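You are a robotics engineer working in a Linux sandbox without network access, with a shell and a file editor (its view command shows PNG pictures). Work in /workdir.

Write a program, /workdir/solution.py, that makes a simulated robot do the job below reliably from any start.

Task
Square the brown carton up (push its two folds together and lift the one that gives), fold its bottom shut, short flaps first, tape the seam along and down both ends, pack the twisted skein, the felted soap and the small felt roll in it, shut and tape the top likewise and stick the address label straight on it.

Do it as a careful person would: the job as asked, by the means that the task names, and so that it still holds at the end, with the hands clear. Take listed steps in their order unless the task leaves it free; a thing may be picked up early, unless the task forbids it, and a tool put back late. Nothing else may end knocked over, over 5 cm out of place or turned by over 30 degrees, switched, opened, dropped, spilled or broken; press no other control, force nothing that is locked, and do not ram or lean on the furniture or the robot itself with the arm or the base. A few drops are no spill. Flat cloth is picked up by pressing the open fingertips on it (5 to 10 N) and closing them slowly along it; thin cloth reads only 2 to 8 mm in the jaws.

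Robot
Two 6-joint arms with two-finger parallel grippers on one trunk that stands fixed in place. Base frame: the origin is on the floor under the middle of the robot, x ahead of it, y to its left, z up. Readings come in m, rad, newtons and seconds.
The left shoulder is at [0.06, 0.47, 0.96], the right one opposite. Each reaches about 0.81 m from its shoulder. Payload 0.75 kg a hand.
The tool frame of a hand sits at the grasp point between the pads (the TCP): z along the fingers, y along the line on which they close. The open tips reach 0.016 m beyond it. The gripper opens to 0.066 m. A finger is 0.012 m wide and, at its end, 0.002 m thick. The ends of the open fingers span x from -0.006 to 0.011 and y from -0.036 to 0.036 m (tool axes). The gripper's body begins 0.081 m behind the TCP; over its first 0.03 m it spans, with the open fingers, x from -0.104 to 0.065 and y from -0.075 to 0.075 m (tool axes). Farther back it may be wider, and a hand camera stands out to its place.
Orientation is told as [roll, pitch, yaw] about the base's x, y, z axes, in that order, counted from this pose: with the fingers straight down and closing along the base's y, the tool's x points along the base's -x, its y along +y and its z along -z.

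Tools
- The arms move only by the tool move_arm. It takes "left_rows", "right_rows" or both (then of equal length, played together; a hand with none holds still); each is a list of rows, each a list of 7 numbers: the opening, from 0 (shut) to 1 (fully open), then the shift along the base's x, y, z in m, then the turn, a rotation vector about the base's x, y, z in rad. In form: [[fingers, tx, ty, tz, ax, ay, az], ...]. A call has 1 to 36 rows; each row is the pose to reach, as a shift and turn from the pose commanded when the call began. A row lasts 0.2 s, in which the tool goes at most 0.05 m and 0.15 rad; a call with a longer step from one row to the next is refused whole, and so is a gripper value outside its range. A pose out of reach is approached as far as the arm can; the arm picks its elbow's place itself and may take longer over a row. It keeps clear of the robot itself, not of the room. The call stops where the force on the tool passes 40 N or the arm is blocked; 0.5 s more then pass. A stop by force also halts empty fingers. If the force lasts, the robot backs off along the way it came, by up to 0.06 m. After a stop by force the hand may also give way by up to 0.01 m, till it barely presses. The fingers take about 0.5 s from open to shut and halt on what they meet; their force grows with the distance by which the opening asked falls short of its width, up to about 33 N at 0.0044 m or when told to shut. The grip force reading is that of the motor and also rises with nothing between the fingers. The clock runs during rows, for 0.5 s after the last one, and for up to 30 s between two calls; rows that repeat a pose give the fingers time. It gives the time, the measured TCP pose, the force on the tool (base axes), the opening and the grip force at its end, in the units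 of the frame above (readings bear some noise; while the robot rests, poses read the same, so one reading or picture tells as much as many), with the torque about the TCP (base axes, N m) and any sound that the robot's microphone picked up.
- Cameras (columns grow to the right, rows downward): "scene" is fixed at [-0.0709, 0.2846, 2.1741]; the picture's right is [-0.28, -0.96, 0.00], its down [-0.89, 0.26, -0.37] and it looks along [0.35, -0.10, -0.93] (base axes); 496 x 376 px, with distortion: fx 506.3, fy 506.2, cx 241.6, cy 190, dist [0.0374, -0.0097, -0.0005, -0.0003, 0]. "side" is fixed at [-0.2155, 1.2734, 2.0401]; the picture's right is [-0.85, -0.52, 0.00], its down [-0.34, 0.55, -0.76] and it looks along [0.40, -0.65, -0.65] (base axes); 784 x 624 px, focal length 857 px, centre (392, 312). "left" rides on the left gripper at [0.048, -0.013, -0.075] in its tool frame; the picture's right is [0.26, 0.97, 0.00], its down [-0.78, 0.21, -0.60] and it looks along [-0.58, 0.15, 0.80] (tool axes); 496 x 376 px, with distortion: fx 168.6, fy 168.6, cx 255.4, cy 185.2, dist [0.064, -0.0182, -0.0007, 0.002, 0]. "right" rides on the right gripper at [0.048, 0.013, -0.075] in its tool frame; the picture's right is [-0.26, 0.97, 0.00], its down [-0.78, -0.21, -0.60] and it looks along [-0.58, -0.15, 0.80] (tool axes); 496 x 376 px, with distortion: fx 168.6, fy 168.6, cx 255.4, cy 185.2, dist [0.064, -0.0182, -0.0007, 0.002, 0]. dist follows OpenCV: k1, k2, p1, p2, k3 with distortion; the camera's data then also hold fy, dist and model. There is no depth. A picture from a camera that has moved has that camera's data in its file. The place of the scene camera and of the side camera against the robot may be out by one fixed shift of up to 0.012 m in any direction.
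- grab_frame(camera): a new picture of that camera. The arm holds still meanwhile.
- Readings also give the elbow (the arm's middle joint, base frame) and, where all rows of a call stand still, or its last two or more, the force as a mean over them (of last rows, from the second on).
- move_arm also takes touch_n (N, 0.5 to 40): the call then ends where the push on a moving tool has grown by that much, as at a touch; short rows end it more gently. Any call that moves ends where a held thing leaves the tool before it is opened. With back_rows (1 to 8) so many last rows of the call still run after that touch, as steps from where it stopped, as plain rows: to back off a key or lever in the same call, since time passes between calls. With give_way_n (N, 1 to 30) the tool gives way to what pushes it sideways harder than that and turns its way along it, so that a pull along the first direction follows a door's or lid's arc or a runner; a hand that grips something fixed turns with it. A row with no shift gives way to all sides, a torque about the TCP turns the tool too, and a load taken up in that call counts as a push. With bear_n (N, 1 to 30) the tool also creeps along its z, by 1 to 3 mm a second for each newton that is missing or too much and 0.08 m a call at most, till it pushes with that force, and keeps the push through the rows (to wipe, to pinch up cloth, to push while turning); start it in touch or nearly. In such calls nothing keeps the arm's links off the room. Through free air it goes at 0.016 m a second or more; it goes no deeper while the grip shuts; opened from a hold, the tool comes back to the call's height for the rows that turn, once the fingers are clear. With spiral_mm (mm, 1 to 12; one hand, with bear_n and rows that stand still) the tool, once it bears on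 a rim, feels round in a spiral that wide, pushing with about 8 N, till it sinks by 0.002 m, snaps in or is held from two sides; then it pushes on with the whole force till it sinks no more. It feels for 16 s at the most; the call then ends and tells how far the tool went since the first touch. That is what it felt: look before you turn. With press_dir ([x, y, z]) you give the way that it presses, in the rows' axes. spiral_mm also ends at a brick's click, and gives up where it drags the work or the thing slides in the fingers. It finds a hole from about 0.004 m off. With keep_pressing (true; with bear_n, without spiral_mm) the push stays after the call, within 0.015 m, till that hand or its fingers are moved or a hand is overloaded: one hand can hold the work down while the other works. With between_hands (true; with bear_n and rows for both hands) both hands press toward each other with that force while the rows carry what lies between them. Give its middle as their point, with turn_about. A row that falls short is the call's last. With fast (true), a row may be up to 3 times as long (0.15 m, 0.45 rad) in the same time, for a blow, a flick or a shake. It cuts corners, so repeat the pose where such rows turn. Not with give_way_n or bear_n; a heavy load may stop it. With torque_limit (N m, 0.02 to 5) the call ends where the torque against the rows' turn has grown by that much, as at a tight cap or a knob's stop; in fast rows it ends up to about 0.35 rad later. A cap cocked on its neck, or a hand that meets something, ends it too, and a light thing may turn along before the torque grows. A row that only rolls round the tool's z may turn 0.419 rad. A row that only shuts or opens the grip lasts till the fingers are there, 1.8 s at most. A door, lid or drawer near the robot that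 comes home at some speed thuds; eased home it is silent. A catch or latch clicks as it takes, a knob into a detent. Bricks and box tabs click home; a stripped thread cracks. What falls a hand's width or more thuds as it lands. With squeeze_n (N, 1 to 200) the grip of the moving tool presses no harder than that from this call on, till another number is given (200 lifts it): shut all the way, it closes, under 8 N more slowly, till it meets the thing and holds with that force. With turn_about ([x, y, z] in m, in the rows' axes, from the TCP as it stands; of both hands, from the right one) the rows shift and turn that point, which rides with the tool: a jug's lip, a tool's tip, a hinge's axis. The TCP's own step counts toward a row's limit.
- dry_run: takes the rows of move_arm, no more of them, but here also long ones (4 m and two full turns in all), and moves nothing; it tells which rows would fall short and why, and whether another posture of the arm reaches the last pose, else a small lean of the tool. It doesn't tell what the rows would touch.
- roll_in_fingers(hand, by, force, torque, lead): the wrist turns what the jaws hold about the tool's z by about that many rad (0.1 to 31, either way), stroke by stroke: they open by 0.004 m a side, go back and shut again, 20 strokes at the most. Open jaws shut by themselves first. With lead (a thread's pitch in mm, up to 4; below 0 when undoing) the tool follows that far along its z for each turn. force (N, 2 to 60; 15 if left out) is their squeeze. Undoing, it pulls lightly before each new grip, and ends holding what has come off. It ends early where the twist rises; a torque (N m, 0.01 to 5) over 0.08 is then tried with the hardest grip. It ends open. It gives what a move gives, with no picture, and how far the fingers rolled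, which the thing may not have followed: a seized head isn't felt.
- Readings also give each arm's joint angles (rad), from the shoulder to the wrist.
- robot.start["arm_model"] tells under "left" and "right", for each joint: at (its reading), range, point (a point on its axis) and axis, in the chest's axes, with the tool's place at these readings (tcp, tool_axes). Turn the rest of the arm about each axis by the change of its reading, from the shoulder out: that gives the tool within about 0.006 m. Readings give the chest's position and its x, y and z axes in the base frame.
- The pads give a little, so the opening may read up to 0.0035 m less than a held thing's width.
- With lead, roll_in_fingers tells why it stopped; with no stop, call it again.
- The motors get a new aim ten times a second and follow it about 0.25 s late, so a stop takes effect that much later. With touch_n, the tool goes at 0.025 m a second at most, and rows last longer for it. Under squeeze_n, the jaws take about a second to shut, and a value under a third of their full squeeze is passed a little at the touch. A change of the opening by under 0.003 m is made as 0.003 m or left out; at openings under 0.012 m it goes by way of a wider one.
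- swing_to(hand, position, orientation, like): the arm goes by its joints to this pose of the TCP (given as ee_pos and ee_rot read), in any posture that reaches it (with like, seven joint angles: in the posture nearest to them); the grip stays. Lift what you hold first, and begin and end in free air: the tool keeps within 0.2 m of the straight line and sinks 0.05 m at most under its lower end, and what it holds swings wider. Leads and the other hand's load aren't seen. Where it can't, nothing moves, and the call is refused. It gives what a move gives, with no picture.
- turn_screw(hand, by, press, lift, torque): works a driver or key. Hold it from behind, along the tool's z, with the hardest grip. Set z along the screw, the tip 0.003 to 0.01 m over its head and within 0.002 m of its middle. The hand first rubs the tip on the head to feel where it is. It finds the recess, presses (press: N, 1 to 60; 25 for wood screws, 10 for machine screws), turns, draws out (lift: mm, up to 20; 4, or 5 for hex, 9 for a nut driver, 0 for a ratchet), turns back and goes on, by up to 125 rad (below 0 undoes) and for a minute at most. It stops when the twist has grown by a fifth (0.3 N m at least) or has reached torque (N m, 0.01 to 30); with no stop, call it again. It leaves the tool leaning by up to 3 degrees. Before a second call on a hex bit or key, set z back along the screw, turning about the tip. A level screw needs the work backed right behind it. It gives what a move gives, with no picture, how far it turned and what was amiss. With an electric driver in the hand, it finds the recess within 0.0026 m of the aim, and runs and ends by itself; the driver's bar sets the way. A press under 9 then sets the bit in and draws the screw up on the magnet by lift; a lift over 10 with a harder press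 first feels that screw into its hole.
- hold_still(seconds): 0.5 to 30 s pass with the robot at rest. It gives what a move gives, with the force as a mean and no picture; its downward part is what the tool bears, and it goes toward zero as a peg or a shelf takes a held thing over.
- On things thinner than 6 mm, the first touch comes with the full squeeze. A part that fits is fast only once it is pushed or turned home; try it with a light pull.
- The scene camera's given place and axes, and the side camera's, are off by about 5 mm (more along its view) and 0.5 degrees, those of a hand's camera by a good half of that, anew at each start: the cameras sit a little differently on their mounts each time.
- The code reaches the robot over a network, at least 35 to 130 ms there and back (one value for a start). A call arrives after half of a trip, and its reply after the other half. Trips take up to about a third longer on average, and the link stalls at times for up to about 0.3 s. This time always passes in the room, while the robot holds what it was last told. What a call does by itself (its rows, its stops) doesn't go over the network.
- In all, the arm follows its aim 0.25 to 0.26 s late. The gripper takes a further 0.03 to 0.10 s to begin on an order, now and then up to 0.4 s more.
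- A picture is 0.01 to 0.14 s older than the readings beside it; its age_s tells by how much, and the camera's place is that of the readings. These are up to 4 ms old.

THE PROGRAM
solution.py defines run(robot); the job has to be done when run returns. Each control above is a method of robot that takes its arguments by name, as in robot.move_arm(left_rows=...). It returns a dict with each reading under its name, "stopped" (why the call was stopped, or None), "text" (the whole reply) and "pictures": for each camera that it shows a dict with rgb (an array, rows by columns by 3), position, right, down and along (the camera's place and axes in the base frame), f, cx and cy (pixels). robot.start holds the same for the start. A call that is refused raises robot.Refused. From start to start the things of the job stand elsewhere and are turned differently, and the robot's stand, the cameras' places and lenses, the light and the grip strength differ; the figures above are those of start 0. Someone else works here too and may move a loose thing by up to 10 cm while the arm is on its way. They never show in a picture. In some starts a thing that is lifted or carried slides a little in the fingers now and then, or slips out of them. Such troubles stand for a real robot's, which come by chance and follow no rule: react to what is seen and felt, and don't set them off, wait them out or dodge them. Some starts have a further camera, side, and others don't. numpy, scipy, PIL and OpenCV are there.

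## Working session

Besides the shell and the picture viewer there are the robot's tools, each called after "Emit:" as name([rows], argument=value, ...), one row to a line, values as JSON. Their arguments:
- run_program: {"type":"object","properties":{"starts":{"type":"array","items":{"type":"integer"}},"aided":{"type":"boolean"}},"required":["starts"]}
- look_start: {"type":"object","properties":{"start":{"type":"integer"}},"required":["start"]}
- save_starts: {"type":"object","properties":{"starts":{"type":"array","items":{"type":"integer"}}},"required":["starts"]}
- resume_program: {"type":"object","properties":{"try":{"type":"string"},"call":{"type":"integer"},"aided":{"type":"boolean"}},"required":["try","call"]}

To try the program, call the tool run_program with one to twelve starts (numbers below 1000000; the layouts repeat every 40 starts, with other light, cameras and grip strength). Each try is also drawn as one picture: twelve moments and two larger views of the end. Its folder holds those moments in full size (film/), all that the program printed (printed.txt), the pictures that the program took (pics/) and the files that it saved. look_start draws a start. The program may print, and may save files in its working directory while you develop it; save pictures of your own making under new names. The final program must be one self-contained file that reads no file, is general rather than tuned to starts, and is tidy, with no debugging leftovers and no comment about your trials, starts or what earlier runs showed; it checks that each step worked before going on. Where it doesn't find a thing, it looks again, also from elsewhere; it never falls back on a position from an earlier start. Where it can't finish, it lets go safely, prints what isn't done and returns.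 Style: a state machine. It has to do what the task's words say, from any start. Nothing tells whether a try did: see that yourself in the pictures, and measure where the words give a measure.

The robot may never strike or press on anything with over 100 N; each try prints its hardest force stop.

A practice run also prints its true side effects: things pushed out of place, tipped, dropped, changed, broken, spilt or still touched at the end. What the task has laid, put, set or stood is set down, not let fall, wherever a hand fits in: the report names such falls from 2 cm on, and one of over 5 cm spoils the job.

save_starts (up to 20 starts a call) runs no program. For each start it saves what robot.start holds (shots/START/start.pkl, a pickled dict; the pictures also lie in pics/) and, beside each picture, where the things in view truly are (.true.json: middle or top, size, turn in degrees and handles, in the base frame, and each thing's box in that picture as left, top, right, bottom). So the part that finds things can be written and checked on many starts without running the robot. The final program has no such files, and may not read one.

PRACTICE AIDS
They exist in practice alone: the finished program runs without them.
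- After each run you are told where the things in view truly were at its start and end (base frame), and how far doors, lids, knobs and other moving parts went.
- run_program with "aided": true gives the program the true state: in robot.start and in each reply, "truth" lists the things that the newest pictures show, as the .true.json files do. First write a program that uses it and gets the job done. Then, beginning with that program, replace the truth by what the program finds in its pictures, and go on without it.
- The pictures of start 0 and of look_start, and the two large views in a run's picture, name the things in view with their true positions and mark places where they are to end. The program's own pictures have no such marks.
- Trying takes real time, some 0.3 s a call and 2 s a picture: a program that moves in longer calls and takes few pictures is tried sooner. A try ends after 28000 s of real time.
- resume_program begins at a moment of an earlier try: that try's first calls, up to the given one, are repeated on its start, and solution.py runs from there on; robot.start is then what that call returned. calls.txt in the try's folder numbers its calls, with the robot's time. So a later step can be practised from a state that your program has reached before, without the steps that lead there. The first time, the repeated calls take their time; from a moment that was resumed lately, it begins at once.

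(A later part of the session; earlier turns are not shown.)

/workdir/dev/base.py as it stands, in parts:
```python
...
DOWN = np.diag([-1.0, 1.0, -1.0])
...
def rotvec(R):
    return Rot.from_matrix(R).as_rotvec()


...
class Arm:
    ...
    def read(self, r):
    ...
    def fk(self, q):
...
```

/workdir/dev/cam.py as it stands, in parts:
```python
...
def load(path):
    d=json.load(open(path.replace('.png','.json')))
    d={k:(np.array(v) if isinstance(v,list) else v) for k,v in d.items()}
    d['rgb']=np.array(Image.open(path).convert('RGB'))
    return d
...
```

Emit:
run_program(starts=[1,4], aided=true)

```text
start 1: the program ran to its end; ended at 139 s after 168 calls; force stops 0; side effects: none; picture: runs/011_start1/film.png
truly, at the start (base frame, m): brown carton middle [0.465, 0.11, 0.742], turned -90.0 degrees; twisted skein middle [0.337, 0.382, 0.758], turned -107.0 degrees; brown carton inside top [0.42, 0.11, 0.813], turned -90.0 degrees; felted soap middle [0.532, 0.296, 0.756], turned -39.0 degrees; small felt roll middle [0.535, 0.441, 0.759], turned 103.0 degrees; address label middle [0.495, -0.41, 0.815], turned -90.0 degrees; brown carton back bottom flap middle [0.379, -0.03, 0.751], turned to 0.0 degrees (shut 90.0, open 0.0); brown carton back wall middle [0.465, -0.03, 0.751], turned to 178.0 degrees (shut 90.0, open 0.0); brown carton front bottom flap middle [0.379, 0.11, 0.742], turned to 0.0 degrees (shut 90.0, open 0.0); brown carton left bottom flap middle [0.383, 0.145, 0.748], turned to 0.0 degrees (shut 90.0, open 0.0); brown carton left wall middle [0.465, 0.145, 0.748], turned to 2.0 degrees (shut 90.0, open 0.0); brown carton back top flap middle [0.551, -0.03, 0.751], turned to 0.0 degrees (shut 90.0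, open 0.0); brown carton front top flap middle [0.551, 0.11, 0.742], turned to 0.0 degrees (shut 90.0, open 0.0); brown carton left top flap middle [0.547, 0.145, 0.748], turned to 0.0 degrees (shut 90.0, open 0.0); teal tape gun middle [0.489, -0.243, 0.769], turned 6.0 degrees; leaflet middle [0.684, 0.32, 0.887], turned -90.0 degrees
truly, at the end (base frame, m): brown carton middle [0.465, 0.11, 0.742], turned -90.0 degrees; twisted skein middle [0.337, 0.382, 0.758], turned -107.0 degrees; brown carton inside top [0.42, 0.11, 0.813], turned -90.0 degrees; felted soap middle [0.532, 0.296, 0.756], turned -39.0 degrees; small felt roll middle [0.535, 0.441, 0.759], turned 103.0 degrees; address label middle [0.495, -0.41, 0.815], turned -90.0 degrees; brown carton left bottom flap middle [0.383, 0.145, 0.748], turned to 0.0 degrees (shut 90.0, open 0.0); teal tape gun middle [0.489, -0.243, 0.769], turned 6.0 degrees; brown carton left wall middle [0.465, 0.145, 0.748], turned to 2.0 degrees (shut 90.0, open 0.0); brown carton front bottom flap middle [0.379, 0.11, 0.742], turned to 0.0 degrees (shut 90.0, open 0.0); brown carton left top flap middle [0.547, 0.145, 0.748], turned to 0.0 degrees (shut 90.0, open 0.0); brown carton right top flap middle [0.547, -0.065, 0.744], turned to -0.0 degrees (shut 90.0, open 0.0); brown carton back wall middle [0.465, -0.03, 0.751], turned to 178.0 degrees (shut 90.0, open 0.0); brown carton front top flap middle [0.551, 0.11, 0.742], turned to 0.0 degrees (shut 90.0, open 0.0); brown carton back top flap middle [0.551, -0.03, 0.751], turned to 0.0 degrees (shut 90.0, open 0.0); brown carton back bottom flap middle [0.379, -0.03, 0.751], turned to 0.0 degrees (shut 90.0, open 0.0)
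truly, parts that move: brown carton back bottom flap turns from 90 (shut) to 0 (open) degrees: 0 at the start, 0 to 0 on the way, 0 at the end; brown carton back wall turns from 90 (shut) to 0 (open) degrees: 178 at the start, 178 to 178 on the way, 178 at the end; brown carton front bottom flap turns from 90 (shut) to 0 (open) degrees: 0 at the start, 0 to 0 on the way, 0 at the end; brown carton left bottom flap turns from 90 (shut) to 0 (open) degrees: 0 at the start, 0 to 0 on the way, 0 at the end; brown carton left wall turns from 90 (shut) to 0 (open) degrees: 2 at the start, 2 to 2 on the way, 2 at the end; brown carton back top flap turns from 90 (shut) to 0 (open) degrees: 0 at the start, 0 to 0 on the way, 0 at the end; brown carton front top flap turns from 90 (shut) to 0 (open) degrees: 0 at the start, 0 to 0 on the way, 0 at the end; brown carton left top flap turns from 90 (shut) to 0 (open) degrees: 0 at the start, 0 to 0 on the way, 0 at the end

start 4: the program ran to its end; ended at 136 s after 168 calls; force stops 0; side effects: none; picture: runs/011_start4/film.png
truly, at the start (base frame, m): brown carton middle [0.415, 0.21, 0.742], turned -90.0 degrees; twisted skein middle [0.376, 0.577, 0.758], turned -174.0 degrees; brown carton inside top [0.37, 0.21, 0.813], turned -90.0 degrees; felted soap middle [0.362, 0.468, 0.756], turned -18.0 degrees; small felt roll middle [0.534, 0.409, 0.759], turned 97.0 degrees; address label middle [0.445, -0.31, 0.815], turned -90.0 degrees; brown carton back bottom flap middle [0.329, 0.07, 0.751], turned to 0.0 degrees (shut 90.0, open 0.0); brown carton right bottom flap middle [0.333, 0.035, 0.744], turned to -0.0 degrees (shut 90.0, open 0.0); brown carton back wall middle [0.415, 0.07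, 0.751], turned to 178.0 degrees (shut 90.0, open 0.0); brown carton right wall middle [0.415, 0.035, 0.744], turned to 2.0 degrees (shut 90.0, open 0.0); brown carton front bottom flap middle [0.329, 0.21, 0.742], turned to 0.0 degrees (shut 90.0, open 0.0); brown carton left bottom flap middle [0.333, 0.245, 0.748], turned to 0.0 degrees (shut 90.0, open 0.0); brown carton back top flap middle [0.501, 0.07, 0.751], turned to 0.0 degrees (shut 90.0, open 0.0); brown carton right top flap middle [0.497, 0.035, 0.744], turned to -0.0 degrees (shut 90.0, open 0.0); brown carton left wall middle [0.415, 0.245, 0.748], turned to 2.0 degrees (shut 90.0, open 0.0); leaflet middle [0.634, 0.42, 0.887], turned -90.0 degrees
truly, at the end (base frame, m): twisted skein middle [0.376, 0.577, 0.758], turned -174.0 degrees; brown carton inside top [0.37, 0.21, 0.813], turned -90.0 degrees; felted soap middle [0.362, 0.468, 0.756], turned -18.0 degrees; small felt roll middle [0.534, 0.409, 0.759], turned 97.0 degrees; address label middle [0.445, -0.31, 0.815], turned -90.0 degrees; brown carton left wall middle [0.415, 0.245, 0.748], turned to 2.0 degrees (shut 90.0, open 0.0); brown carton left bottom flap middle [0.333, 0.245, 0.748], turned to 0.0 degrees (shut 90.0, open 0.0); brown carton front bottom flap middle [0.329, 0.21, 0.742], turned to 0.0 degrees (shut 90.0, open 0.0); teal tape gun middle [0.439, -0.143, 0.769], turned 6.0 degrees; brown carton left top flap middle [0.497, 0.245, 0.748], turned to 0.0 degrees (shut 90.0, open 0.0); brown carton front top flap middle [0.501, 0.21, 0.742], turned to 0.0 degrees (shut 90.0, open 0.0); brown carton back wall middle [0.415, 0.07, 0.751], turned to 178.0 degrees (shut 90.0, open 0.0); brown carton back bottom flap middle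 [0.329, 0.07, 0.751], turned to 0.0 degrees (shut 90.0, open 0.0); label feeder middle [0.471, -0.31, 0.777], turned -90.0 degrees; brown carton back top flap middle [0.501, 0.07, 0.751], turned to 0.0 degrees (shut 90.0, open 0.0); brown carton right wall middle [0.415, 0.035, 0.744], turned to 2.0 degrees (shut 90.0, open 0.0)
truly, parts that move: brown carton back bottom flap turns from 90 (shut) to 0 (open) degrees: 0 at the start, 0 to 0 on the way, 0 at the end; brown carton right bottom flap turns from 90 (shut) to 0 (open) degrees: -0 at the start, -0 to -0 on the way, -0 at the end; brown carton back wall turns from 90 (shut) to 0 (open) degrees: 178 at the start, 178 to 178 on the way, 178 at the end; brown carton right wall turns from 90 (shut) to 0 (open) degrees: 2 at the start, 2 to 2 on the way, 2 at the end; brown carton front bottom flap turns from 90 (shut) to 0 (open) degrees: 0 at the start, 0 to 0 on the way, 0 at the end; brown carton left bottom flap turns from 90 (shut) to 0 (open) degrees: 0 at the start, 0 to 0 on the way, 0 at the end; brown carton back top flap turns from 90 (shut) to 0 (open) degrees: 0 at the start, 0 to 0 on the way, 0 at the end; brown carton right top flap turns from 90 (shut) to 0 (open) degrees: -0 at the start, -0 to -0 on the way, -0 at the end
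```

```bash
cd /workdir/dev; cat > fitkp.py <<'EOF'
from base import *
import sys
for s in (1,4):
  st=pickle.load(open(f'../shots/{s}/start.pkl','rb'))
  arms={n:Arm(n,st) for n in ('left','right')}
  D={n:[] for n in arms}
  for c,r in pickle.load(open(f'../runs/011_start{s}/log.pkl','rb')):
    if c in('truth','pic'): continue
    for n,a in arms.items():
        a.read(r); p,R,pts,axs=a.fk(a.q)
        J=np.vstack([np.cross(axs,p-pts).T,axs.T])
        dq=np.linalg.solve(J,np.r_[c[n][0]-a.p,rotvec(c[n][1]@a.R.T)])
        tau=J.T@np.r_[a.force,a.torque]
        D[n].append((dq,tau,a.q,np.r_[a.p-c[n][0],rotvec(a.R@c[n][1].T)]))
  for n in D:
    dq,tau,q,err=[np.array([d[k] for d in D[n]]) for k in range(4)]
    mv=np.sign(np.diff(q+dq,axis=0,prepend=q[:1]))
    print(s,n,'err mean',err.mean(0)*1000,'std',err.std(0)*1000)
    for j in range(6):
        A=np.c_[dq[:,j],np.ones(len(dq))]; k=np.linalg.lstsq(A,-tau[:,j],rcond=None)[0]
        print('  ',j,k.round(2),'res',np.std(A@k+tau[:,j]).round(3),'tau',np.percentile(tau[:,j],[5,50,95]).round(2),'dq',np.percentile(dq[:,j]*1000,[5,50,95]).round(1),'big+-',[np.median(dq[::5,j][mv[::5,j]==z]*1000).round(1) for z in (1,-1)])
print(np.c_[dq*1000,tau].round(2)[20:35])
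EOF
python3 fitkp.py
```

```text
1 left err mean [-1.0878  1.0809 -5.425   1.8892 15.1801 -0.9966] std [ 1.9695  1.4186  4.2329  8.8424 10.5036  4.2312]
   0 [15.82 -0.03] res 0.294 tau [-0.53 -0.01  0.38] dq [-4.   4.8 12.3] big+- [np.float64(5.9), np.float64(4.3)]
   1 [ 7.32 -0.26] res 0.634 tau [-0.79  0.3   1.48] dq [-30.   -9.5   8.5] big+- [np.float64(2.4), np.float64(-18.4)]
   2 [144.16   0.45] res 1.115 tau [-2.34  0.7   2.56] dq [-21.4  -4.9  11.1] big+- [np.float64(4.9), np.float64(-11.8)]
   3 [-1.54 -0.  ] res 0.129 tau [-0.24 -0.01  0.19] dq [-31.9 -11.7  16.8] big+- [np.float64(-6.3), np.float64(-10.3)]
   4 [-36.21  -0.11] res 1.125 tau [-1.72 -0.15  1.61] dq [-19.6  -2.5  13.6] big+- [np.float64(1.3), np.float64(-3.4)]
   5 [-0.55  0.01] res 0.03 tau [-0.05 -0.    0.05] dq [-16.8   8.6  34.2] big+- [np.float64(8.3), np.float64(8.8)]
1 right err mean [-1.6613 -0.7832  1.3577  1.2817 23.9453  8.9616] std [ 1.9194  1.8531  3.7408  9.3122 13.1735  6.7247]
   0 [ 9.99 -0.09] res 0.463 tau [-0.74 -0.02  0.81] dq [-2.2  7.9 18.1] big+- [np.float64(11.2), np.float64(6.5)]
   1 [ 4.88 -0.34] res 0.635 tau [-0.83  0.39  1.26] dq [-22.2  -2.6  18.8] big+- [np.float64(8.8), np.float64(-8.3)]
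   2 [63.21 -0.83] res 1.728 tau [-2.64 -0.04  2.6 ] dq [-10.9  12.6  35.8] big+- [np.float64(17.3), np.float64(3.5)]
   3 [-0.36  0.  ] res 0.178 tau [-0.3   0.01  0.29] dq [-69.9 -18.3  31.3] big+- [np.float64(-4.6), np.float64(-28.1)]
   4 [3.23 0.16] res 1.127 tau [-1.73 -0.12  1.49] dq [-60.5 -24.9   5.2] big+- [np.float64(-21.4), np.float64(-28.7)]
   5 [-0.43  0.01] res 0.04 tau [-0.07  0.    0.06] dq [-34.   15.2  82.9] big+- [np.float64(26.1), np.float64(10.9)]
4 left err mean [-0.9703  1.3293 -5.9217  4.062  11.8744 -0.8935] std [2.2102 1.6447 3.9995 9.414  8.7028 3.5128]
   0 [ 9.25 -0.01] res 0.333 tau [-0.61 -0.03  0.54] dq [-5.3  3.7 10.8] big+- [np.float64(5.9), np.float64(2.8)]
   1 [ 3.32 -0.32] res 0.629 tau [-0.73  0.31  1.6 ] dq [-29.4  -8.2   7.7] big+- [np.float64(2.4), np.float64(-18.2)]
   2 [128.42   0.65] res 1.278 tau [-2.58  0.83  2.63] dq [-21.3  -7.8  11.5] big+- [np.float64(1.0), np.float64(-17.5)]
   3 [-1.  0.] res 0.135 tau [-0.25 -0.    0.22] dq [-19.5  -8.7  14.2] big+- [np.float64(-0.5), np.float64(-8.9)]
   4 [-59.     0.06] res 1.1 tau [-1.75 -0.15  1.72] dq [-12.    2.2  12.6] big+- [np.float64(5.9), np.float64(-0.8)]
   5 [ 0.34 -0.  ] res 0.034 tau [-0.05 -0.    0.05] dq [-8.1  6.4 26. ] big+- [np.float64(4.9), np.float64(7.0)]
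4 right err mean [-1.3396 -0.3923  2.8477  1.2493 24.9595  8.4416] std [ 1.9116  1.9183  3.6092 10.032  13.7054  7.106 ]
   0 [11.23 -0.12] res 0.436 tau [-0.64  0.09  0.74] dq [-2.2  7.9 18.5] big+- [np.float64(11.4), np.float64(4.5)]
   1 [ 6.29 -0.28] res 0.639 tau [-0.8   0.31  1.47] dq [-24.4  -2.4  19.5] big+- [np.float64(8.8), np.float64(-8.5)]
   2 [38.7  -0.71] res 1.682 tau [-2.44  0.22  2.36] dq [-11.4  15.7  47.4] big+- [np.float64(22.7), np.float64(10.7)]
   3 [0.11 0.01] res 0.159 tau [-0.29 -0.    0.22] dq [-75.4 -21.7  50.9] big+- [np.float64(-3.9), np.float64(-30.6)]
   4 [2.39 0.17] res 1.064 tau [-1.72 -0.13  1.35] dq [-69.7 -30.    3.2] big+- [np.float64(-33.8), np.float64(-26.9)]
   5 [-0.38  0.01] res 0.037 tau [-0.06 -0.    0.06] dq [-53.6  17.   84.3] big+- [np.float64(23.5), np.float64(6.0)]
[[  9.27  -0.15  17.16 -65.95   0.08  74.2    0.45   0.5   -1.86  -0.2   -1.26   0.06]
 [  9.54  -0.32  17.91 -61.5   -2.55  75.71   0.58   0.82  -1.58  -0.15  -1.31   0.02]
 [  7.19   0.38  17.7  -59.89  -9.21  71.87   0.78   0.1   -1.89  -0.23  -0.99  -0.  ]
 [ 11.16  24.72  -4.96 -52.04   0.91  65.35  -0.36  -0.14   1.56   0.17   0.74  -0.04]
 [  7.19   8.27  16.37 -60.45  -8.92  73.95   0.65  -0.19  -1.56  -0.15  -0.74   0.05]
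 [ -9.1   11.62  -5.08  13.71  -7.5   -1.94  -0.36   0.17   1.7    0.     1.16  -0.04]
 [ -9.53  11.31  -4.82  13.21  -7.89  -4.31   0.14   0.73   1.74   0.21   0.98  -0.05]
 [ -3.7   10.65   7.87  10.01 -10.58  -3.41  -0.07  -1.36  -1.48  -0.15  -0.36   0.  ]
 [ -6.47 -18.01  14.77  13.79  -9.73 -10.91   0.18  -0.12  -2.55  -0.24  -1.7   -0.02]
 [ -0.26  -9.59 -11.77  10.86   7.15  -5.83  -0.34   1.18   1.14  -0.04   0.21   0.01]
 [  4.87  -4.2   31.77   0.3  -65.11  -3.8    0.63   0.26   2.15  -0.11   1.15  -0.06]
 [  5.3   -3.79  30.97  -2.87 -64.39  -1.81   0.87   0.39   2.1   -0.06   1.12  -0.06]
 [  5.04  -8.97  43.56   0.25 -71.37  -5.89  -0.41  -1.19  -1.97   0.02  -0.81  -0.05]
 [  6.13  -6.82  46.95  -0.93 -71.04  -4.94   0.3   -1.08  -1.53   0.13  -0.48  -0.06]
 [ -0.33 -25.75  50.24  -1.57 -66.96  -7.    -0.18   0.62  -1.49   0.13  -1.2    0.03]]
```

```bash
cd /workdir/dev; cat > fitkp.py <<'EOF'
from base import *
import sys
for s in (1,4):
  st=pickle.load(open(f'../shots/{s}/start.pkl','rb'))
  for n in ('left','right'):
    a=Arm(n,st); print(s,n,st[n+'_ee_pos'],st[n+'_ee_rot'])
    A=[];B=[];prev=a.q.copy(); last=np.zeros(6)
    log=[x for x in pickle.load(open(f'../runs/011_start{s}/log.pkl','rb')) if x[0] not in ('truth','pic')]
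    for i,(c,r) in enumerate(log):
        a.read(r); p,R,pts,axs=a.fk(a.q)
        J=np.vstack([np.cross(axs,p-pts).T,axs.T]); Ji=np.linalg.inv(J)
        dq=Ji@np.r_[c[n][0]-a.p,rotvec(c[n][1]@a.R.T)]
        d=a.q-prev; prev=a.q.copy()
        if i%5==0: mv=np.tanh(d/0.03)
        if i%5!=1: continue
        off=Ji@np.block([[np.eye(3),np.zeros((3,3))],[np.zeros((3,3)),R]])
        g=-(np.cross(axs,p-0.1*R[:,2]-0.01*R[:,0]-pts)@Z)
        A.append(np.c_[off,np.diag(mv),np.diag(g)[:,1:5]]); B.append(dq)
    A=np.vstack(A);B=np.concatenate(B)
    k=np.linalg.lstsq(A,B,rcond=None)[0]*1000
    print('  off',k[:6].round(1),'fric',k[6:12].round(1),'grav',k[12:].round(1),'res',(A@k-B*1000).reshape(-1,6).std(0).round(1))
EOF
python3 fitkp.py
```

```text
1 left [0.3356, 0.3389, 0.9858] [0.007, 0.012, -0.002]
  off [-0.3  0.7 -4.6 -8.3 15.5  0.3] fric [ 1.5 11.7  6.4  2.2  3.1  4. ] grav [ -41.7  -18.2 -102.7  -63.7] res [2.6 4.5 5.9 3.5 3.8 4.2]
1 right [0.3515, -0.0128, 0.9693] [-0.016, 0.01, 0.005]
  off [ -0.3  -0.4 -10.4  19.6  12.2   3.8] fric [2.5 9.7 7.1 3.8 2.7 3.7] grav [-32.3 -28.  -20.4 -78. ] res [1.9 7.2 6.9 4.4 3.2 5.8]
4 left [0.3486, 0.4081, 1.0039] [0.003, 0.014, 0.0]
  off [-1.8  0.7 -3.2 -2.2 14.3 -1.6] fric [ 0.9 10.1  7.5  2.9  2.8  2.9] grav [-28.  -37.2 -74.5   1.4] res [2.3 4.9 7.6 3.5 4.2 3.8]
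4 right [0.283, 0.0518, 0.946] [-0.017, 0.009, 0.003]
  off [ -0.5  -0.5 -13.2  22.   11.8   0.9] fric [ 2.2 10.2  7.5  2.6  4.9  3. ] grav [-38.1 -29.7 -68.7  22.9] res [3.  6.7 6.3 4.6 4.1 5.7]
```

```bash
cd /workdir/dev; cat > fitkp.py <<'EOF'
from base import *
A=[];B=[];m=0
for s in (1,4):
  st=pickle.load(open(f'../shots/{s}/start.pkl','rb'))
  for n in ('left','right'):
    a=Arm(n,st); R00=a.R.copy()
    prev=a.q.copy()
    log=[x for x in pickle.load(open(f'../runs/011_start{s}/log.pkl','rb')) if x[0] not in ('truth','pic')]
    for i,(c,r) in enumerate(log):
        a.read(r); p,R,pts,axs=a.fk(a.q)
        J=np.vstack([np.cross(axs,p-pts).T,axs.T]); Ji=np.linalg.inv(J)
        cR=c[n][1]@R00.T@DOWN
        dq=Ji@np.r_[c[n][0]-a.p,rotvec(cR@a.R.T)]
        d=a.q-prev; prev=a.q.copy()
        if i%5==0: mv=np.tanh(d/0.03)
        if i%5!=1: continue
        off=np.zeros((6,12)); off[:,3*m:3*m+3]=Ji[:,:3]
        g=np.cross(axs,p-0.1*R[:,2]-0.01*R[:,0]-pts)@Z
        g2=np.cross(axs,pts[2]-pts)@Z; g3=np.cross(axs,pts[4]-pts)@Z
        A.append(np.c_[off,np.diag(mv),np.diag(g)[:,1:5],np.diag(g2)[:,1:2],np.diag(g3)[:,1:3]]); B.append(dq)
    m+=1
A=np.vstack(A);B=np.concatenate(B)
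for cols in (slice(None),slice(0,22)):
    k=np.linalg.lstsq(A[:,cols],B,rcond=None)[0]*1000
    print('  off',k[:12].round(1),'fric',k[12:18].round(1),'grav',k[18:].round(1),'res',(A[:,cols]@k-B*1000).reshape(-1,6).std(0).round(1))
EOF
python3 fitkp.py
```

```text
  off [ -0.5  -0.2  -3.6  -1.    2.  -10.   -0.6   0.   -3.1  -1.3   1.5 -12. ] fric [ 1.8 10.9  7.5  3.9  3.   3.2] grav [ 18.3  83.9   9.2  58.1  23.   13.1 -74.4] res [3.3 5.9 6.8 5.3 4.9 6.3]
  off [ -0.5  -0.2  -3.6  -0.9   2.1 -10.1  -0.6   0.1  -3.1  -1.2   1.6 -12.1] fric [ 1.8 10.4  6.8  3.9  3.1  3.1] grav [37.5 17.4  5.7 51.4] res [3.3 6.  6.9 5.3 4.9 6.3]
```

```bash
cd /workdir/dev; cat > base.py <<'EOF'
import math
import re

import cv2
import numpy as np
from scipy import ndimage
from scipy.optimize import least_squares
from scipy.spatial.transform import Rotation

X, Y, Z = np.eye(3)
DOWN = np.diag([-1.0, 1.0, -1.0])
TIP = 0.016


# ---------------------------------------------------------------- geometry

def vec(*a):
    return np.array(a, float)


def norm(v):
    return float(np.linalg.norm(v))


def unit(v):
    return np.asarray(v, float) / norm(v)


def turn(rv):
    return cv2.Rodrigues(np.asarray(rv, float))[0]


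def rot(axis, degrees):
    return turn(unit(axis) * math.radians(degrees))


def rotvec(R):
    return Rotation.from_matrix(R).as_rotvec()


def heading(degrees):
    return rot(Z, degrees) @ X


def azimuth(v):
    return math.degrees(math.atan2(v[1], v[0]))


def wrap(degrees, period=360.0):
    return (degrees + period / 2) % period - period / 2


def tool(z, x=None, y=None):
    """Tool axes with the fingers along z and x, or else y, as near as can be to the one given."""
    z = unit(z)
    if x is None:
        x = np.cross(y, z)
    x = unit(x - z * np.dot(x, z))
    return np.column_stack([x, np.cross(z, x), z])


def lean(toward, tilt, roll=0.0):
    """Tool axes with the fingers tilted from straight down toward a heading, then rolled."""
    return rot(Z, toward) @ rot(Y, -tilt) @ DOWN @ rot(Z, roll)


def tip_at(point, R, grip=None):
    return point - TIP * R[:, 2], R, grip


# ---------------------------------------------------------------- arms

class Arm:
    """Kinematics, readings and the running command of one arm."""

    JOINTS = [0, 1, 3, 4, 5, 6]
    FRICTION = vec(0.0018, 0.0104, 0.0068, 0.0039, 0.0031, 0.0031)
    SAG = vec(0.0, 0.0375, 0.0174, 0.006, 0.051, 0.0)

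    def __init__(self, name, start):
        self.name = name
        model, chest = start["arm_model"][name], np.array(start["chest position"])
        self.q0 = np.array(model["at"])[self.JOINTS]
        self.range = np.array(model["range"])[self.JOINTS]
        self.points = np.array(model["point"])[self.JOINTS] + chest
        self.axes = np.array([unit(model["axis"][k]) for k in self.JOINTS])
        self.p0 = np.array(model["tcp"]) + chest
        self.R0 = Rotation.from_matrix(np.array(model["tool_axes"]).T).as_matrix()
        self.shoulder = self.points[1]
        self.read(start)
        self.grip, self.drag = 1.0, np.zeros(6)
        self.adopt()
        self.cmd = self.command(self.p, self.R, self.q, self.drag)

    def read(self, reply):
        self.p = np.array(reply[self.name + "_ee_pos"], float)
        self.R = Rotation.from_euler("xyz", reply[self.name + "_ee_rot"]).as_matrix() @ DOWN
        self.q = np.array(reply[self.name + "_joint angles"], float)[self.JOINTS]
        self.force = np.array(reply[self.name + "_force"], float)
        self.width = reply[self.name + "_width"]

    def adopt(self):
        """Take the measured pose as the aim."""
        self.aim, self.aim_q = (self.p.copy(), self.R.copy()), self.q.copy()

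    @property
    def tip(self):
        return self.p + TIP * self.R[:, 2]

    def fk(self, q):
        R, t, points, axes = np.eye(3), np.zeros(3), np.empty((6, 3)), np.empty((6, 3))
        for k in range(6):
            points[k], axes[k] = R @ self.points[k] + t, R @ self.axes[k]
            R = R @ turn(self.axes[k] * (q[k] - self.q0[k]))
            t = points[k] - R @ self.points[k]
        return R @ self.p0 + t, R @ self.R0, points, axes

    def ik(self, p, R, q=None):
        q = (self.aim_q if q is None else q).copy()
        for _ in range(60):
            at, axes_now, points, axes = self.fk(q)
            miss = np.r_[p - at, 0.2 * cv2.Rodrigues(R @ axes_now.T)[0].ravel()]
            if norm(miss) < 1e-4:
                break
            J = np.vstack([np.cross(axes, at - points).T, 0.2 * axes.T])
            dq = J.T @ np.linalg.solve(J @ J.T + 2e-5 * np.eye(6), miss)
            q = np.clip(q + dq / max(1.0, np.abs(dq).max() / 0.3), *self.range.T)
        return q, norm(miss)

    def command(self, p, R, q, drag):
        """The pose to ask for, so that the soft joints come to rest at p, R."""
        at, axes_now, points, axes = self.fk(q)
        lever = np.cross(axes, at - 0.1 * axes_now[:, 2] - points) @ Z
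        dq = drag + self.SAG * lever
        return p + dq @ np.cross(axes, at - points), turn(dq @ axes) @ R

    def row(self, p, R, gain=5.0):
        """Advance the aim to p, R and give the pose to ask for."""
        q, miss = self.ik(p, R)
        if miss > 0.002:
            print(f"{self.name} hand: {p.round(3)} is out of reach")
            p, R = self.fk(q)[:2]
        self.drag = np.clip(self.drag + gain * (q - self.aim_q), -self.FRICTION, self.FRICTION)
        self.aim, self.aim_q = (p, R), q
        return self.command(p, R, q, self.drag)

    def learn(self, gain):
        """In free air, what the tool misses its aim by is put down to the command."""
        (p, R), (cp, cR) = self.aim, self.cmd
        self.cmd = cp + gain * (self.p - p), turn(gain * rotvec(self.R @ R.T)) @ cR


class Hands:
    """Moves one arm or both through way points, each a (position, axes, opening); None keeps a part."""

    def __init__(self, robot):
        self.robot = robot
        self.L, self.R = Arm("left", robot.start), Arm("right", robot.start)

    @staticmethod
    def ways(arms, step, swing):
        now = {arm: (*arm.aim, arm.grip) for arm in arms}
        rows = {arm: [] for arm in arms}
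        for i in range(max(map(len, arms.values()))):
            goal = {}
            for arm, way in arms.items():
                given = (*way[min(i, len(way) - 1)], None, None)
                goal[arm] = tuple(old if new is None else new for old, new in zip(now[arm], given))
            turns = {arm: rotvec(goal[arm][1] @ now[arm][1].T) for arm in arms}
            n = max(max(norm(goal[arm][0] - now[arm][0]) / step, norm(turns[arm]) / swing) for arm in arms)
            n = max(1, math.ceil(n - 1e-6))
            for arm in arms:
                (p, R, _), (target, _, grip) = now[arm], goal[arm]
                rows[arm] += [(p + (target - p) * k / n, turn(turns[arm] * k / n) @ R, grip) for k in range(1, n + 1)]
            now = goal
        return rows

    def go(self, L=None, R=None, step=0.03, swing=0.11, free="", gain=5.0, **options):
        """Returns True if the motion was stopped early. free names the hands that end in free air."""
        arms = {arm: [way] if isinstance(way, tuple) else list(way)
                for arm, way in ((self.L, L), (self.R, R)) if way is not None}
        rows = self.ways(arms, step, swing)
        for first in range(0, len(next(iter(rows.values()))), 36):
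            asked, lists = {}, {}
            for arm in arms:
                asked[arm], lists[arm.name + "_rows"] = [arm.cmd], []
                for p, axes, grip in rows[arm][first:first + 36]:
                    (cp, cR), (lp, lR) = arm.row(p, axes, gain), asked[arm][-1]
                    shift, rv = cp - lp, rotvec(cR @ lR.T)
                    cp = lp + shift / max(1.0, norm(shift) / 0.049)
                    cR = turn(rv / max(1.0, norm(rv) / 0.147)) @ lR
                    asked[arm].append((cp, cR))
                    lists[arm.name + "_rows"].append([float(v) for v in (grip, *(cp - arm.cmd[0]), *rotvec(cR @ arm.cmd[1].T))])
                    arm.grip = grip
            reply = self.robot.move_arm(**lists, **options)
            self.L.read(reply)
            self.R.read(reply)
            self.reply = reply
            for arm in arms:
                arm.cmd = asked[arm][-1]
            if reply["stopped"]:
                self.after_stop(asked, reply["stopped"])
                return True
        for arm in arms:
            if arm.name[0].upper() in free:
                arm.learn(0.5)
        return False

    @staticmethod
    def after_stop(asked, why):
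        """A stop leaves the command on the row's line, as far along as the tool got."""
        found = re.search(r"row (\d+)", why)
        for arm, poses in asked.items():
            k = min(int(found.group(1)), len(poses) - 1) if found else len(poses) - 1
            (p0, _), (p1, R1) = poses[k - 1], poses[k]
            along = unit(p1 - p0) if norm(p1 - p0) > 1e-5 else np.zeros(3)
            arm.cmd = p0 + along * np.dot(arm.p - p0, along), R1
            arm.adopt()

    def settle(self, which, within=0.0015, tries=3):
        """Correct the named hands, which are in free air, till they rest at their aims."""
        for _ in range(tries):
            ways = {}
            for key in which:
                arm = getattr(self, key)
                if norm(arm.p - arm.aim[0]) + 0.05 * norm(rotvec(arm.R @ arm.aim[1].T)) > within:
                    arm.learn(0.9)
                    arm.aim_q = arm.ik(arm.p, arm.R)[0]
                    ways[key] = arm.aim
            if not ways:
                return
            self.go(**ways, gain=12.0)
EOF
cat > dbg.py <<'EOF'
# ---------------------------------------------------------------- development aids
import pickle
np.set_printoptions(precision=4, suppress=True, linewidth=200)
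LOG = []
_go = Hands.go
def go(self, *a, **k):
    r = _go(self, *a, **k)
    self.n = getattr(self, "n", 0) + 1
    extra = [l for l in self.reply["text"].split("\n") if not l.startswith(("left", "right", "chest", "time_s", "truth"))]
    if r and "as much as was asked" not in self.reply["stopped"]:
        print("  STOP", self.reply["stopped"][:200])
    elif extra and not r:
        print("  TEXT", " | ".join(extra)[:300])
    LOG.append(({x.name: (x.cmd, x.aim) for x in (self.L, self.R)}, {k: v for k, v in self.reply.items() if k not in ("pictures", "truth", "text")}))
    return r
Hands.go = go
def dump(self):
    pickle.dump(LOG, open("log.pkl", "wb"))
    pickle.dump({x.name: (x.cmd, x.aim, x.aim_q, x.drag, x.grip) for x in (self.L, self.R)}, open("arms.pkl", "wb"))
def show(self, tag="", which="LR"):
    print(f"[{self.reply['time_s']:.0f}s] {tag}", *(f"{a.name[0]}: tip {a.tip.round(3)} e {((a.p - a.aim[0]) * 1000).round(0)} r {np.degrees(rotvec(a.R @ a.aim[1].T)).round(0)} F {a.force.round(0)} w {a.width}" for a in (self.L, self.R) if a.name[0].upper() in which))
def look(self, cam):
    r = self.robot.grab_frame(camera=cam)
    self.truth = {t["name"]: t for t in r.get("truth", [])}
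    self.known = {**getattr(self, "known", {}), **self.truth}
    LOG.append(("truth", cam, self.truth))
    return r["pictures"][cam]
def tr(self, cam="side", gun=False):
    self.look(cam)
    T = self.truth
    c = T.get("brown carton")
    print("   T", c and (c["centre"], c["yaw"], c["tilt"]), " ".join("".join(w[0] for w in n.split()[2:]) + f"={t['now']:.0f}" for n, t in sorted(T.items()) if "now" in t and "carton" in n),
          [v for k, v in T.get("teal tape gun", {}).items() if k in ("centre", "yaw", "tilt", "handles")] if gun else "")
Hands.dump, Hands.show, Hands.look, Hands.tr = dump, show, look, tr
EOF
cat > e3.py <<'EOF'
def square(b, c, yaw):
    e = heading(yaw); n = np.cross(Z, e)
    lf = c - 0.105 * e; hinge = c + 0.105 * e; rf = hinge + 0.14 * e
    RL = lean(yaw, 25); RR = tool(-Z - 0.42 * e + 0.35 * n, y=-n)
    pl = lf - 0.014 * e - 0.01 * n; pr = rf + 0.014 * e - 0.02 * n
    b.go(L=tip_at(pl + 0.10 * Z, RL, 0.6), R=tip_at(pr + 0.10 * Z, RR, 0), free="LR"); b.show()
    b.go(L=tip_at(pl + 0.02 * Z, RL), R=tip_at(pr + 0.02 * Z, RR), step=0.02); b.show()
    b.settle("LR"); b.show()
    b.go(L=tip_at(pl - 0.02 * Z, RL), touch_n=3, step=0.004); b.show("touch", "L")
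    b.go(R=tip_at(pr - 0.02 * Z, RR), touch_n=3, step=0.004); b.show("touch", "R")
    zl, zr = b.L.tip[2] - 0.74, b.R.tip[2] - 0.74
    b.go(L=tip_at(pl + zl * Z, RL), R=tip_at(pr + zr * Z, RR)); b.show()
    pl = pl + 0.02 * e + zl * Z
    b.go(L=tip_at(pl, RL), R=tip_at(pr - 0.035 * e + zr * Z, RR), step=0.005); b.show(); b.tr()
    b.look("left"); b.look("right")
    def arc(th):
        th = math.radians(th)
        return hinge - 0.02 * n + (0.119 * math.cos(th) + 0.008 * math.sin(th)) * e + 0.12 * math.sin(th) * Z + zr * Z
    last = 0
    for end in (10, 30, 60, 90, 115):
        b.go(R=[tip_at(arc(t), rot(n, 25 * t / 90) @ RR) for t in np.linspace(last, end, 6)[1:]], step=0.01); b.show(end); b.tr()
        last = end
    b.go(R=tip_at(arc(115) + 0.13 * e, b.R.aim[1]), step=0.01); b.show(); b.tr()

def run(robot):
    b = Hands(robot)
    square(b, vec(0.465, 0.11, 0.74), -90.0)
    robot.hold_still(seconds=10); b.tr()
    b.dump()
EOF
cat base.py dbg.py e3.py > ../solution.py
```

```text
(no output)
```

Emit:
run_program(starts=[1], aided=true)

```text
start 1: the program ran to its end; ended at 39 s after 26 calls; force stops 0; side effects: none; picture: runs/012_start1/film.png
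truly, at the start (base frame, m): brown carton middle [0.465, 0.11, 0.742], turned -90.0 degrees; twisted skein middle [0.337, 0.382, 0.758], turned -107.0 degrees; brown carton inside top [0.42, 0.11, 0.813], turned -90.0 degrees; felted soap middle [0.532, 0.296, 0.756], turned -39.0 degrees; small felt roll middle [0.535, 0.441, 0.759], turned 103.0 degrees; address label middle [0.495, -0.41, 0.815], turned -90.0 degrees; brown carton back bottom flap middle [0.379, -0.03, 0.751], turned to 0.0 degrees (shut 90.0, open 0.0); brown carton back wall middle [0.465, -0.03, 0.751], turned to 178.0 degrees (shut 90.0, open 0.0); brown carton front bottom flap middle [0.379, 0.11, 0.742], turned to 0.0 degrees (shut 90.0, open 0.0); brown carton left bottom flap middle [0.383, 0.145, 0.748], turned to 0.0 degrees (shut 90.0, open 0.0); brown carton left wall middle [0.465, 0.145, 0.748], turned to 2.0 degrees (shut 90.0, open 0.0); brown carton back top flap middle [0.551, -0.03, 0.751], turned to 0.0 degrees (shut 90.0, open 0.0); brown carton front top flap middle [0.551, 0.11, 0.742], turned to 0.0 degrees (shut 90.0, open 0.0); brown carton left top flap middle [0.547, 0.145, 0.748], turned to 0.0 degrees (shut 90.0, open 0.0); teal tape gun middle [0.489, -0.243, 0.769], turned 6.0 degrees; leaflet middle [0.684, 0.32, 0.887], turned -90.0 degrees
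truly, at the end (base frame, m): brown carton middle [0.465, 0.11, 0.742], turned -90.0 degrees; twisted skein middle [0.337, 0.382, 0.758], turned -107.0 degrees; brown carton inside top [0.42, 0.11, 0.813], turned -90.0 degrees; felted soap middle [0.532, 0.296, 0.756], turned -39.0 degrees; small felt roll middle [0.535, 0.441, 0.759], turned 103.0 degrees; address label middle [0.495, -0.41, 0.815], turned -90.0 degrees; brown carton left wall middle [0.465, 0.145, 0.748], turned to 2.0 degrees (shut 90.0, open 0.0); brown carton left bottom flap middle [0.383, 0.145, 0.748], turned to 0.0 degrees (shut 90.0, open 0.0); brown carton left top flap middle [0.547, 0.145, 0.748], turned to 0.0 degrees (shut 90.0, open 0.0); brown carton front bottom flap middle [0.379, 0.11, 0.742], turned to 0.0 degrees (shut 90.0, open 0.0); brown carton front top flap middle [0.551, 0.11, 0.742], turned to 0.0 degrees (shut 90.0, open 0.0); brown carton back wall middle [0.465, -0.03, 0.751], turned to 178.0 degrees (shut 90.0, open 0.0); brown carton back bottom flap middle [0.379, -0.03, 0.751], turned to 0.0 degrees (shut 90.0, open 0.0); brown carton right top flap middle [0.547, -0.065, 0.744], turned to -0.0 degrees (shut 90.0, open 0.0); brown carton back top flap middle [0.551, -0.03, 0.751], turned to 0.0 degrees (shut 90.0, open 0.0); teal tape gun middle [0.489, -0.243, 0.769], turned 6.0 degrees
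truly, parts that move: brown carton back bottom flap turns from 90 (shut) to 0 (open) degrees: 0 at the start, 0 to 0 on the way, 0 at the end; brown carton back wall turns from 90 (shut) to 0 (open) degrees: 178 at the start, 178 to 178 on the way, 178 at the end; brown carton front bottom flap turns from 90 (shut) to 0 (open) degrees: 0 at the start, 0 to 0 on the way, 0 at the end; brown carton left bottom flap turns from 90 (shut) to 0 (open) degrees: 0 at the start, 0 to 0 on the way, 0 at the end; brown carton left wall turns from 90 (shut) to 0 (open) degrees: 2 at the start, 2 to 2 on the way, 2 at the end; brown carton back top flap turns from 90 (shut) to 0 (open) degrees: 0 at the start, 0 to 0 on the way, 0 at the end; brown carton front top flap turns from 90 (shut) to 0 (open) degrees: 0 at the start, 0 to 0 on the way, 0 at the end; brown carton left top flap turns from 90 (shut) to 0 (open) degrees: 0 at the start, 0 to 0 on the way, 0 at the end
 0.759] e [-1. -1. -1.] r [-0. -0. -0.] F [ 4. -3. -5.] w 0.0399 r: tip [ 0.445 -0.15   0.76 ] e [-0. -1.  0.] r [-0. -0.  0.] F [2. 1. 3.] w 0.0
[9s] touch l: tip [0.455 0.228 0.756] e [0. 0. 0.] r [0. 0. 0.] F [ 3. -2. -3.] w 0.0399
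[10s] touch r: tip [ 0.445 -0.149  0.759] e [0. 0. 0.] r [0. 0. 0.] F [ 1.  0. -1.] w 0.0
[11s]  l: tip [0.453 0.229 0.755] e [-2.  0. -0.] r [ 0.  0. -0.] F [-1. -0. -2.] w 0.0399 r: tip [ 0.444 -0.15   0.758] e [-1. -1. -1.] r [-0.  0.  0.] F [-4. -2. -2.] w 0.0
[13s]  l: tip [0.457 0.209 0.761] e [ 2. -0.  6.] r [ 0. -0. -0.] F [-6.  3.  2.] w 0.0399 r: tip [ 0.445 -0.114  0.767] e [0. 0. 8.] r [ 0. -0. -0.] F [-6. -5.  2.] w 0.0
   T ([0.465, 0.11, 0.742], -90.0, 0) bbf=0 btf=0 bw=178 fbf=0 ftf=0 lbf=0 ltf=0 lw=2 
[15s] 10 l: tip [0.457 0.208 0.761] e [ 2. -1.  6.] r [ 0. -0. -0.] F [-6.  3.  2.] w 0.0399 r: tip [ 0.444 -0.112  0.783] e [-1.  1.  4.] r [-0. -0.  0.] F [ 5.  4. -5.] w 0.0
   T ([0.465, 0.11, 0.742], -90.0, 0) bbf=0 bw=178 fbf=0 lbf=0 ltf=0 lw=2 rbf=-0 rtf=-0 rw=2 
[17s] 30 l: tip [0.457 0.208 0.761] e [ 2. -1.  6.] r [ 0. -0. -0.] F [-6.  3.  2.] w 0.0399 r: tip [ 0.444 -0.101  0.821] e [-1.  1.  2.] r [-0.  0.  0.] F [ 1.  2. -4.] w 0.0
   T ([0.465, 0.11, 0.742], -90.0, 0) bbf=0 bw=178 fbf=0 ftf=0 lbf=0 ltf=0 lw=2 rbf=-0 rtf=-0 rw=2 
[20s] 60 l: tip [0.457 0.208 0.761] e [ 2. -1.  6.] r [ 0. -0. -0.] F [-6.  3.  2.] w 0.0399 r: tip [ 0.445 -0.061  0.867] e [0. 0. 4.] r [-0. -0.  0.] F [-4. -2. -1.] w 0.0
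   T ([0.465, 0.11, 0.742], -90.0, 0) bbf=0 bw=178 fbf=0 ftf=0 lbf=0 ltf=0 lw=2 rbf=-0 rtf=-0 rw=2 
[22s] 90 l: tip [0.457 0.208 0.761] e [ 2. -1.  6.] r [ 0. -0. -0.] F [-7.  3.  3.] w 0.0399 r: tip [ 0.446 -0.003  0.887] e [1. 0. 8.] r [ 0. -0.  0.] F [-4. -5.  3.] w 0.0
   T ([0.465, 0.11, 0.742], -90.0, 0) bbf=0 btf=0 bw=178 fbf=0 ftf=0 lbf=0 ltf=0 lw=2 rbf=-0 rw=2 
[25s] 115 l: tip [0.457 0.208 0.761] e [ 2. -1.  6.] r [ 0. -0. -0.] F [-6.  3.  2.] w 0.0399 r: tip [0.446 0.049 0.875] e [1. 1. 8.] r [-0. -0. -0.] F [-5. -5.  4.] w 0.0
   T ([0.465, 0.11, 0.742], -90.0, 0) bbf=0 btf=0 bw=178 fbf=0 ftf=0 lbf=0 ltf=0 lw=2 rbf=-0 rw=2 
[28s]  l: tip [0.457 0.208 0.761] e [ 2. -1.  6.] r [ 0. -0. -0.] F [-6.  3.  1.] w 0.0399 r: tip [ 0.444 -0.081  0.872] e [-1.  1.  4.] r [-0. -0.  0.] F [ 5.  5. -4.] w 0.0
   T ([0.465, 0.11, 0.742], -90.0, 0) bbf=0 bw=178 fbf=0 ftf=0 lbf=0 ltf=0 lw=2 rbf=-0 rtf=-0 rw=2 
   T ([0.465, 0.11, 0.742], -90.0, 0) bbf=0 bw=178 fbf=0 ftf=0 lbf=0 ltf=0 lw=2 rbf=-0 rtf=-0 rw=2
```

```bash
cd /workdir/dev; python3 - <<'EOF'
s=open('base.py').read()
s=s.replace("arm.cmd = p0 + along * np.dot(arm.p - p0, along), R1","arm.cmd = p0 + along * np.clip(np.dot(arm.p - p0, along), 0.0, norm(p1 - p0)), R1")
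open('base.py','w').write(s)
s=open('e3.py').read()
s=s.replace('''    b.go(L=tip_at(pl - 0.02 * Z, RL), touch_n=3, step=0.004); b.show("touch", "L")
    b.go(R=tip_at(pr - 0.02 * Z, RR), touch_n=3, step=0.004); b.show("touch", "R")
''','''    b.go(L=tip_at(pl - 0.01 * Z, RL), R=tip_at(pr - 0.01 * Z, RR), step=0.006); b.show("touch")
''').replace("; b.show(end); b.tr()","; b.show(end, 'R'); b.tr()").replace('free="LR"); b.show()','free="LR")')
open('e3.py','w').write(s)
EOF
cat base.py dbg.py e3.py > ../solution.py
```

```text
(no output)
```

Emit:
run_program(starts=[1], aided=true)

```text
start 1: the program ran to its end; ended at 38 s after 25 calls; force stops 1, the hardest at 46 N; side effects: none; picture: runs/013_start1/film.png
truly, at the start (base frame, m): brown carton middle [0.465, 0.11, 0.742], turned -90.0 degrees; twisted skein middle [0.337, 0.382, 0.758], turned -107.0 degrees; brown carton inside top [0.42, 0.11, 0.813], turned -90.0 degrees; felted soap middle [0.532, 0.296, 0.756], turned -39.0 degrees; small felt roll middle [0.535, 0.441, 0.759], turned 103.0 degrees; address label middle [0.495, -0.41, 0.815], turned -90.0 degrees; brown carton back bottom flap middle [0.379, -0.03, 0.751], turned to 0.0 degrees (shut 90.0, open 0.0); brown carton back wall middle [0.465, -0.03, 0.751], turned to 178.0 degrees (shut 90.0, open 0.0); brown carton front bottom flap middle [0.379, 0.11, 0.742], turned to 0.0 degrees (shut 90.0, open 0.0); brown carton left bottom flap middle [0.383, 0.145, 0.748], turned to 0.0 degrees (shut 90.0, open 0.0); brown carton left wall middle [0.465, 0.145, 0.748], turned to 2.0 degrees (shut 90.0, open 0.0); brown carton back top flap middle [0.551, -0.03, 0.751], turned to 0.0 degrees (shut 90.0, open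 0.0); brown carton front top flap middle [0.551, 0.11, 0.742], turned to 0.0 degrees (shut 90.0, open 0.0); brown carton left top flap middle [0.547, 0.145, 0.748], turned to 0.0 degrees (shut 90.0, open 0.0); teal tape gun middle [0.489, -0.243, 0.769], turned 6.0 degrees; leaflet middle [0.684, 0.32, 0.887], turned -90.0 degrees
truly, at the end (base frame, m): brown carton middle [0.468, 0.12, 0.742], turned -91.0 degrees; twisted skein middle [0.337, 0.382, 0.758], turned -107.0 degrees; brown carton inside top [0.423, 0.121, 0.813], turned -91.0 degrees; felted soap middle [0.532, 0.296, 0.756], turned -39.0 degrees; small felt roll middle [0.535, 0.441, 0.759], turned 103.0 degrees; address label middle [0.495, -0.41, 0.815], turned -90.0 degrees; brown carton left wall middle [0.469, 0.155, 0.748], turned to 2.0 degrees (shut 90.0, open 0.0); brown carton left bottom flap middle [0.386, 0.157, 0.748], turned to 0.0 degrees (shut 90.0, open 0.0); brown carton front bottom flap middle [0.382, 0.122, 0.742], turned to -0.0 degrees (shut 90.0, open 0.0); brown carton left top flap middle [0.551, 0.154, 0.748], turned to 0.0 degrees (shut 90.0, open 0.0); brown carton right wall middle [0.465, -0.055, 0.744], turned to 2.0 degrees (shut 90.0, open 0.0); brown carton back wall middle [0.465, -0.02, 0.751], turned to 178.0 degrees (shut 90.0, open 0.0); brown carton front top flap middle [0.554, 0.119, 0.742], turned to -0.0 degrees (shut 90.0, open 0.0); brown carton back bottom flap middle [0.379, -0.018, 0.751], turned to 0.0 degrees (shut 90.0, open 0.0); brown carton right top flap middle [0.547, -0.056, 0.744], turned to -0.0 degrees (shut 90.0, open 0.0); brown carton back top flap middle [0.552, -0.021, 0.751], turned to 0.0 degrees (shut 90.0, open 0.0)
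truly, parts that move: brown carton back bottom flap turns from 90 (shut) to 0 (open) degrees: 0 at the start, 0 to 0 on the way, 0 at the end; brown carton back wall turns from 90 (shut) to 0 (open) degrees: 178 at the start, 178 to 178 on the way, 178 at the end; brown carton front bottom flap turns from 90 (shut) to 0 (open) degrees: 0 at the start, 0 to 0 on the way, -0 at the end; brown carton left bottom flap turns from 90 (shut) to 0 (open) degrees: 0 at the start, 0 to 0 on the way, 0 at the end; brown carton left wall turns from 90 (shut) to 0 (open) degrees: 2 at the start, 2 to 2 on the way, 2 at the end; brown carton back top flap turns from 90 (shut) to 0 (open) degrees: 0 at the start, 0 to 0 on the way, 0 at the end; brown carton front top flap turns from 90 (shut) to 0 (open) degrees: 0 at the start, 0 to 0 on the way, -0 at the end; brown carton left top flap turns from 90 (shut) to 0 (open) degrees: 0 at the start, 0 to 0 on the way, 0 at the end
58] e [-1. -1. -2.] r [-0.  0.  0.] F [-1. -0. -5.] w 0.0
  STOP stopped in row 5 (left hand): the force on the tool passed its limit at 46 N (the readings are from after the stop); the commanded pose is now the measured one
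[9s] touch l: tip [0.455 0.23  0.748] e [0. 0. 0.] r [0. 0. 0.] F [-5.  3.  8.] w 0.0384 r: tip [ 0.444 -0.147  0.741] e [0. 0. 0.] r [0. 0. 0.] F [ 0. -0.  4.] w 0.0
  TEXT stops so far: 1, the hardest at 46 N
[10s]  l: tip [0.457 0.23  0.757] e [2. 1. 9.] r [-1. -0.  0.] F [ 4. -1. -5.] w 0.0399 r: tip [ 0.441 -0.15   0.742] e [-3. -1.  0.] r [0. 1. 0.] F [ 5.  4. -5.] w 0.0
  TEXT stops so far: 1, the hardest at 46 N
[12s]  l: tip [0.455 0.211 0.76 ] e [-0.  3. 13.] r [-1.  0. -0.] F [-6.  2.  3.] w 0.0399 r: tip [ 0.444 -0.116  0.75 ] e [-0. -2.  8.] r [1. 0. 0.] F [-5. -5.  2.] w 0.0
   T ([0.467, 0.12, 0.743], -91.0, 1) bbf=0 btf=0 bw=178 fbf=0 ftf=0 lbf=0 ltf=0 lw=2 
  TEXT stops so far: 1, the hardest at 46 N
[14s] 10 r: tip [ 0.442 -0.114  0.768] e [-2. -0.  5.] r [0. 0. 1.] F [ 6.  6. -5.] w 0.0
   T ([0.468, 0.12, 0.742], -91.0, 0) bbf=0 bw=178 fbf=-0 lbf=0 ltf=0 lw=2 rbf=-0 rtf=-0 rw=2 
  TEXT stops so far: 1, the hardest at 46 N
[16s] 30 r: tip [ 0.442 -0.102  0.807] e [-3. -0.  6.] r [0. 0. 1.] F [ 5.  5. -5.] w 0.0
   T ([0.468, 0.12, 0.742], -91.0, 0) bbf=0 bw=178 fbf=-0 ftf=-0 lbf=0 ltf=0 lw=2 rbf=-0 rtf=-0 rw=2 
  TEXT stops so far: 1, the hardest at 46 N
[19s] 60 r: tip [ 0.442 -0.063  0.85 ] e [-2. -2.  5.] r [-0.  1.  0.] F [-3. -2. -2.] w 0.0
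   T ([0.468, 0.12, 0.742], -91.0, 0) bbf=0 bw=178 fbf=-0 ftf=-0 lbf=0 ltf=0 lw=2 rbf=-0 rtf=-0 rw=2 
  TEXT stops so far: 1, the hardest at 46 N
[21s] 90 r: tip [ 0.443 -0.005  0.87 ] e [-2. -2.  8.] r [0. 0. 0.] F [-4. -5.  3.] w 0.0
   T ([0.468, 0.12, 0.742], -91.0, 0) bbf=0 btf=0 bw=178 fbf=-0 ftf=-0 lbf=0 ltf=0 lw=2 rbf=-0 rw=2 
  TEXT stops so far: 1, the hardest at 46 N
[24s] 115 r: tip [0.443 0.048 0.86 ] e [-2. -0.  9.] r [0. 0. 1.] F [-4. -5.  2.] w 0.0
   T ([0.468, 0.12, 0.742], -91.0, 0) bbf=0 btf=0 bw=178 fbf=-0 ftf=-0 lbf=0 ltf=0 lw=2 rbf=-0 rw=2 
  TEXT stops so far: 1, the hardest at 46 N
[27s]  l: tip [0.455 0.211 0.76 ] e [-0.  3. 13.] r [-1.  0. -0.] F [-4.  2.  1.] w 0.0399 r: tip [ 0.444 -0.082  0.857] e [-1. -0.  6.] r [0. 0. 1.] F [ 6.  5. -4.] w 0.0
   T ([0.468, 0.12, 0.742], -91.0, 0) bbf=0 bw=178 fbf=-0 ftf=-0 lbf=0 ltf=0 lw=2 rbf=-0 rtf=-0 rw=2 
   T ([0.468, 0.12, 0.742], -91.0, 0) bbf=0 bw=178 fbf=-0 ftf=-0 lbf=0 ltf=0 lw=2 rbf=-0 rtf=-0 rw=2
```

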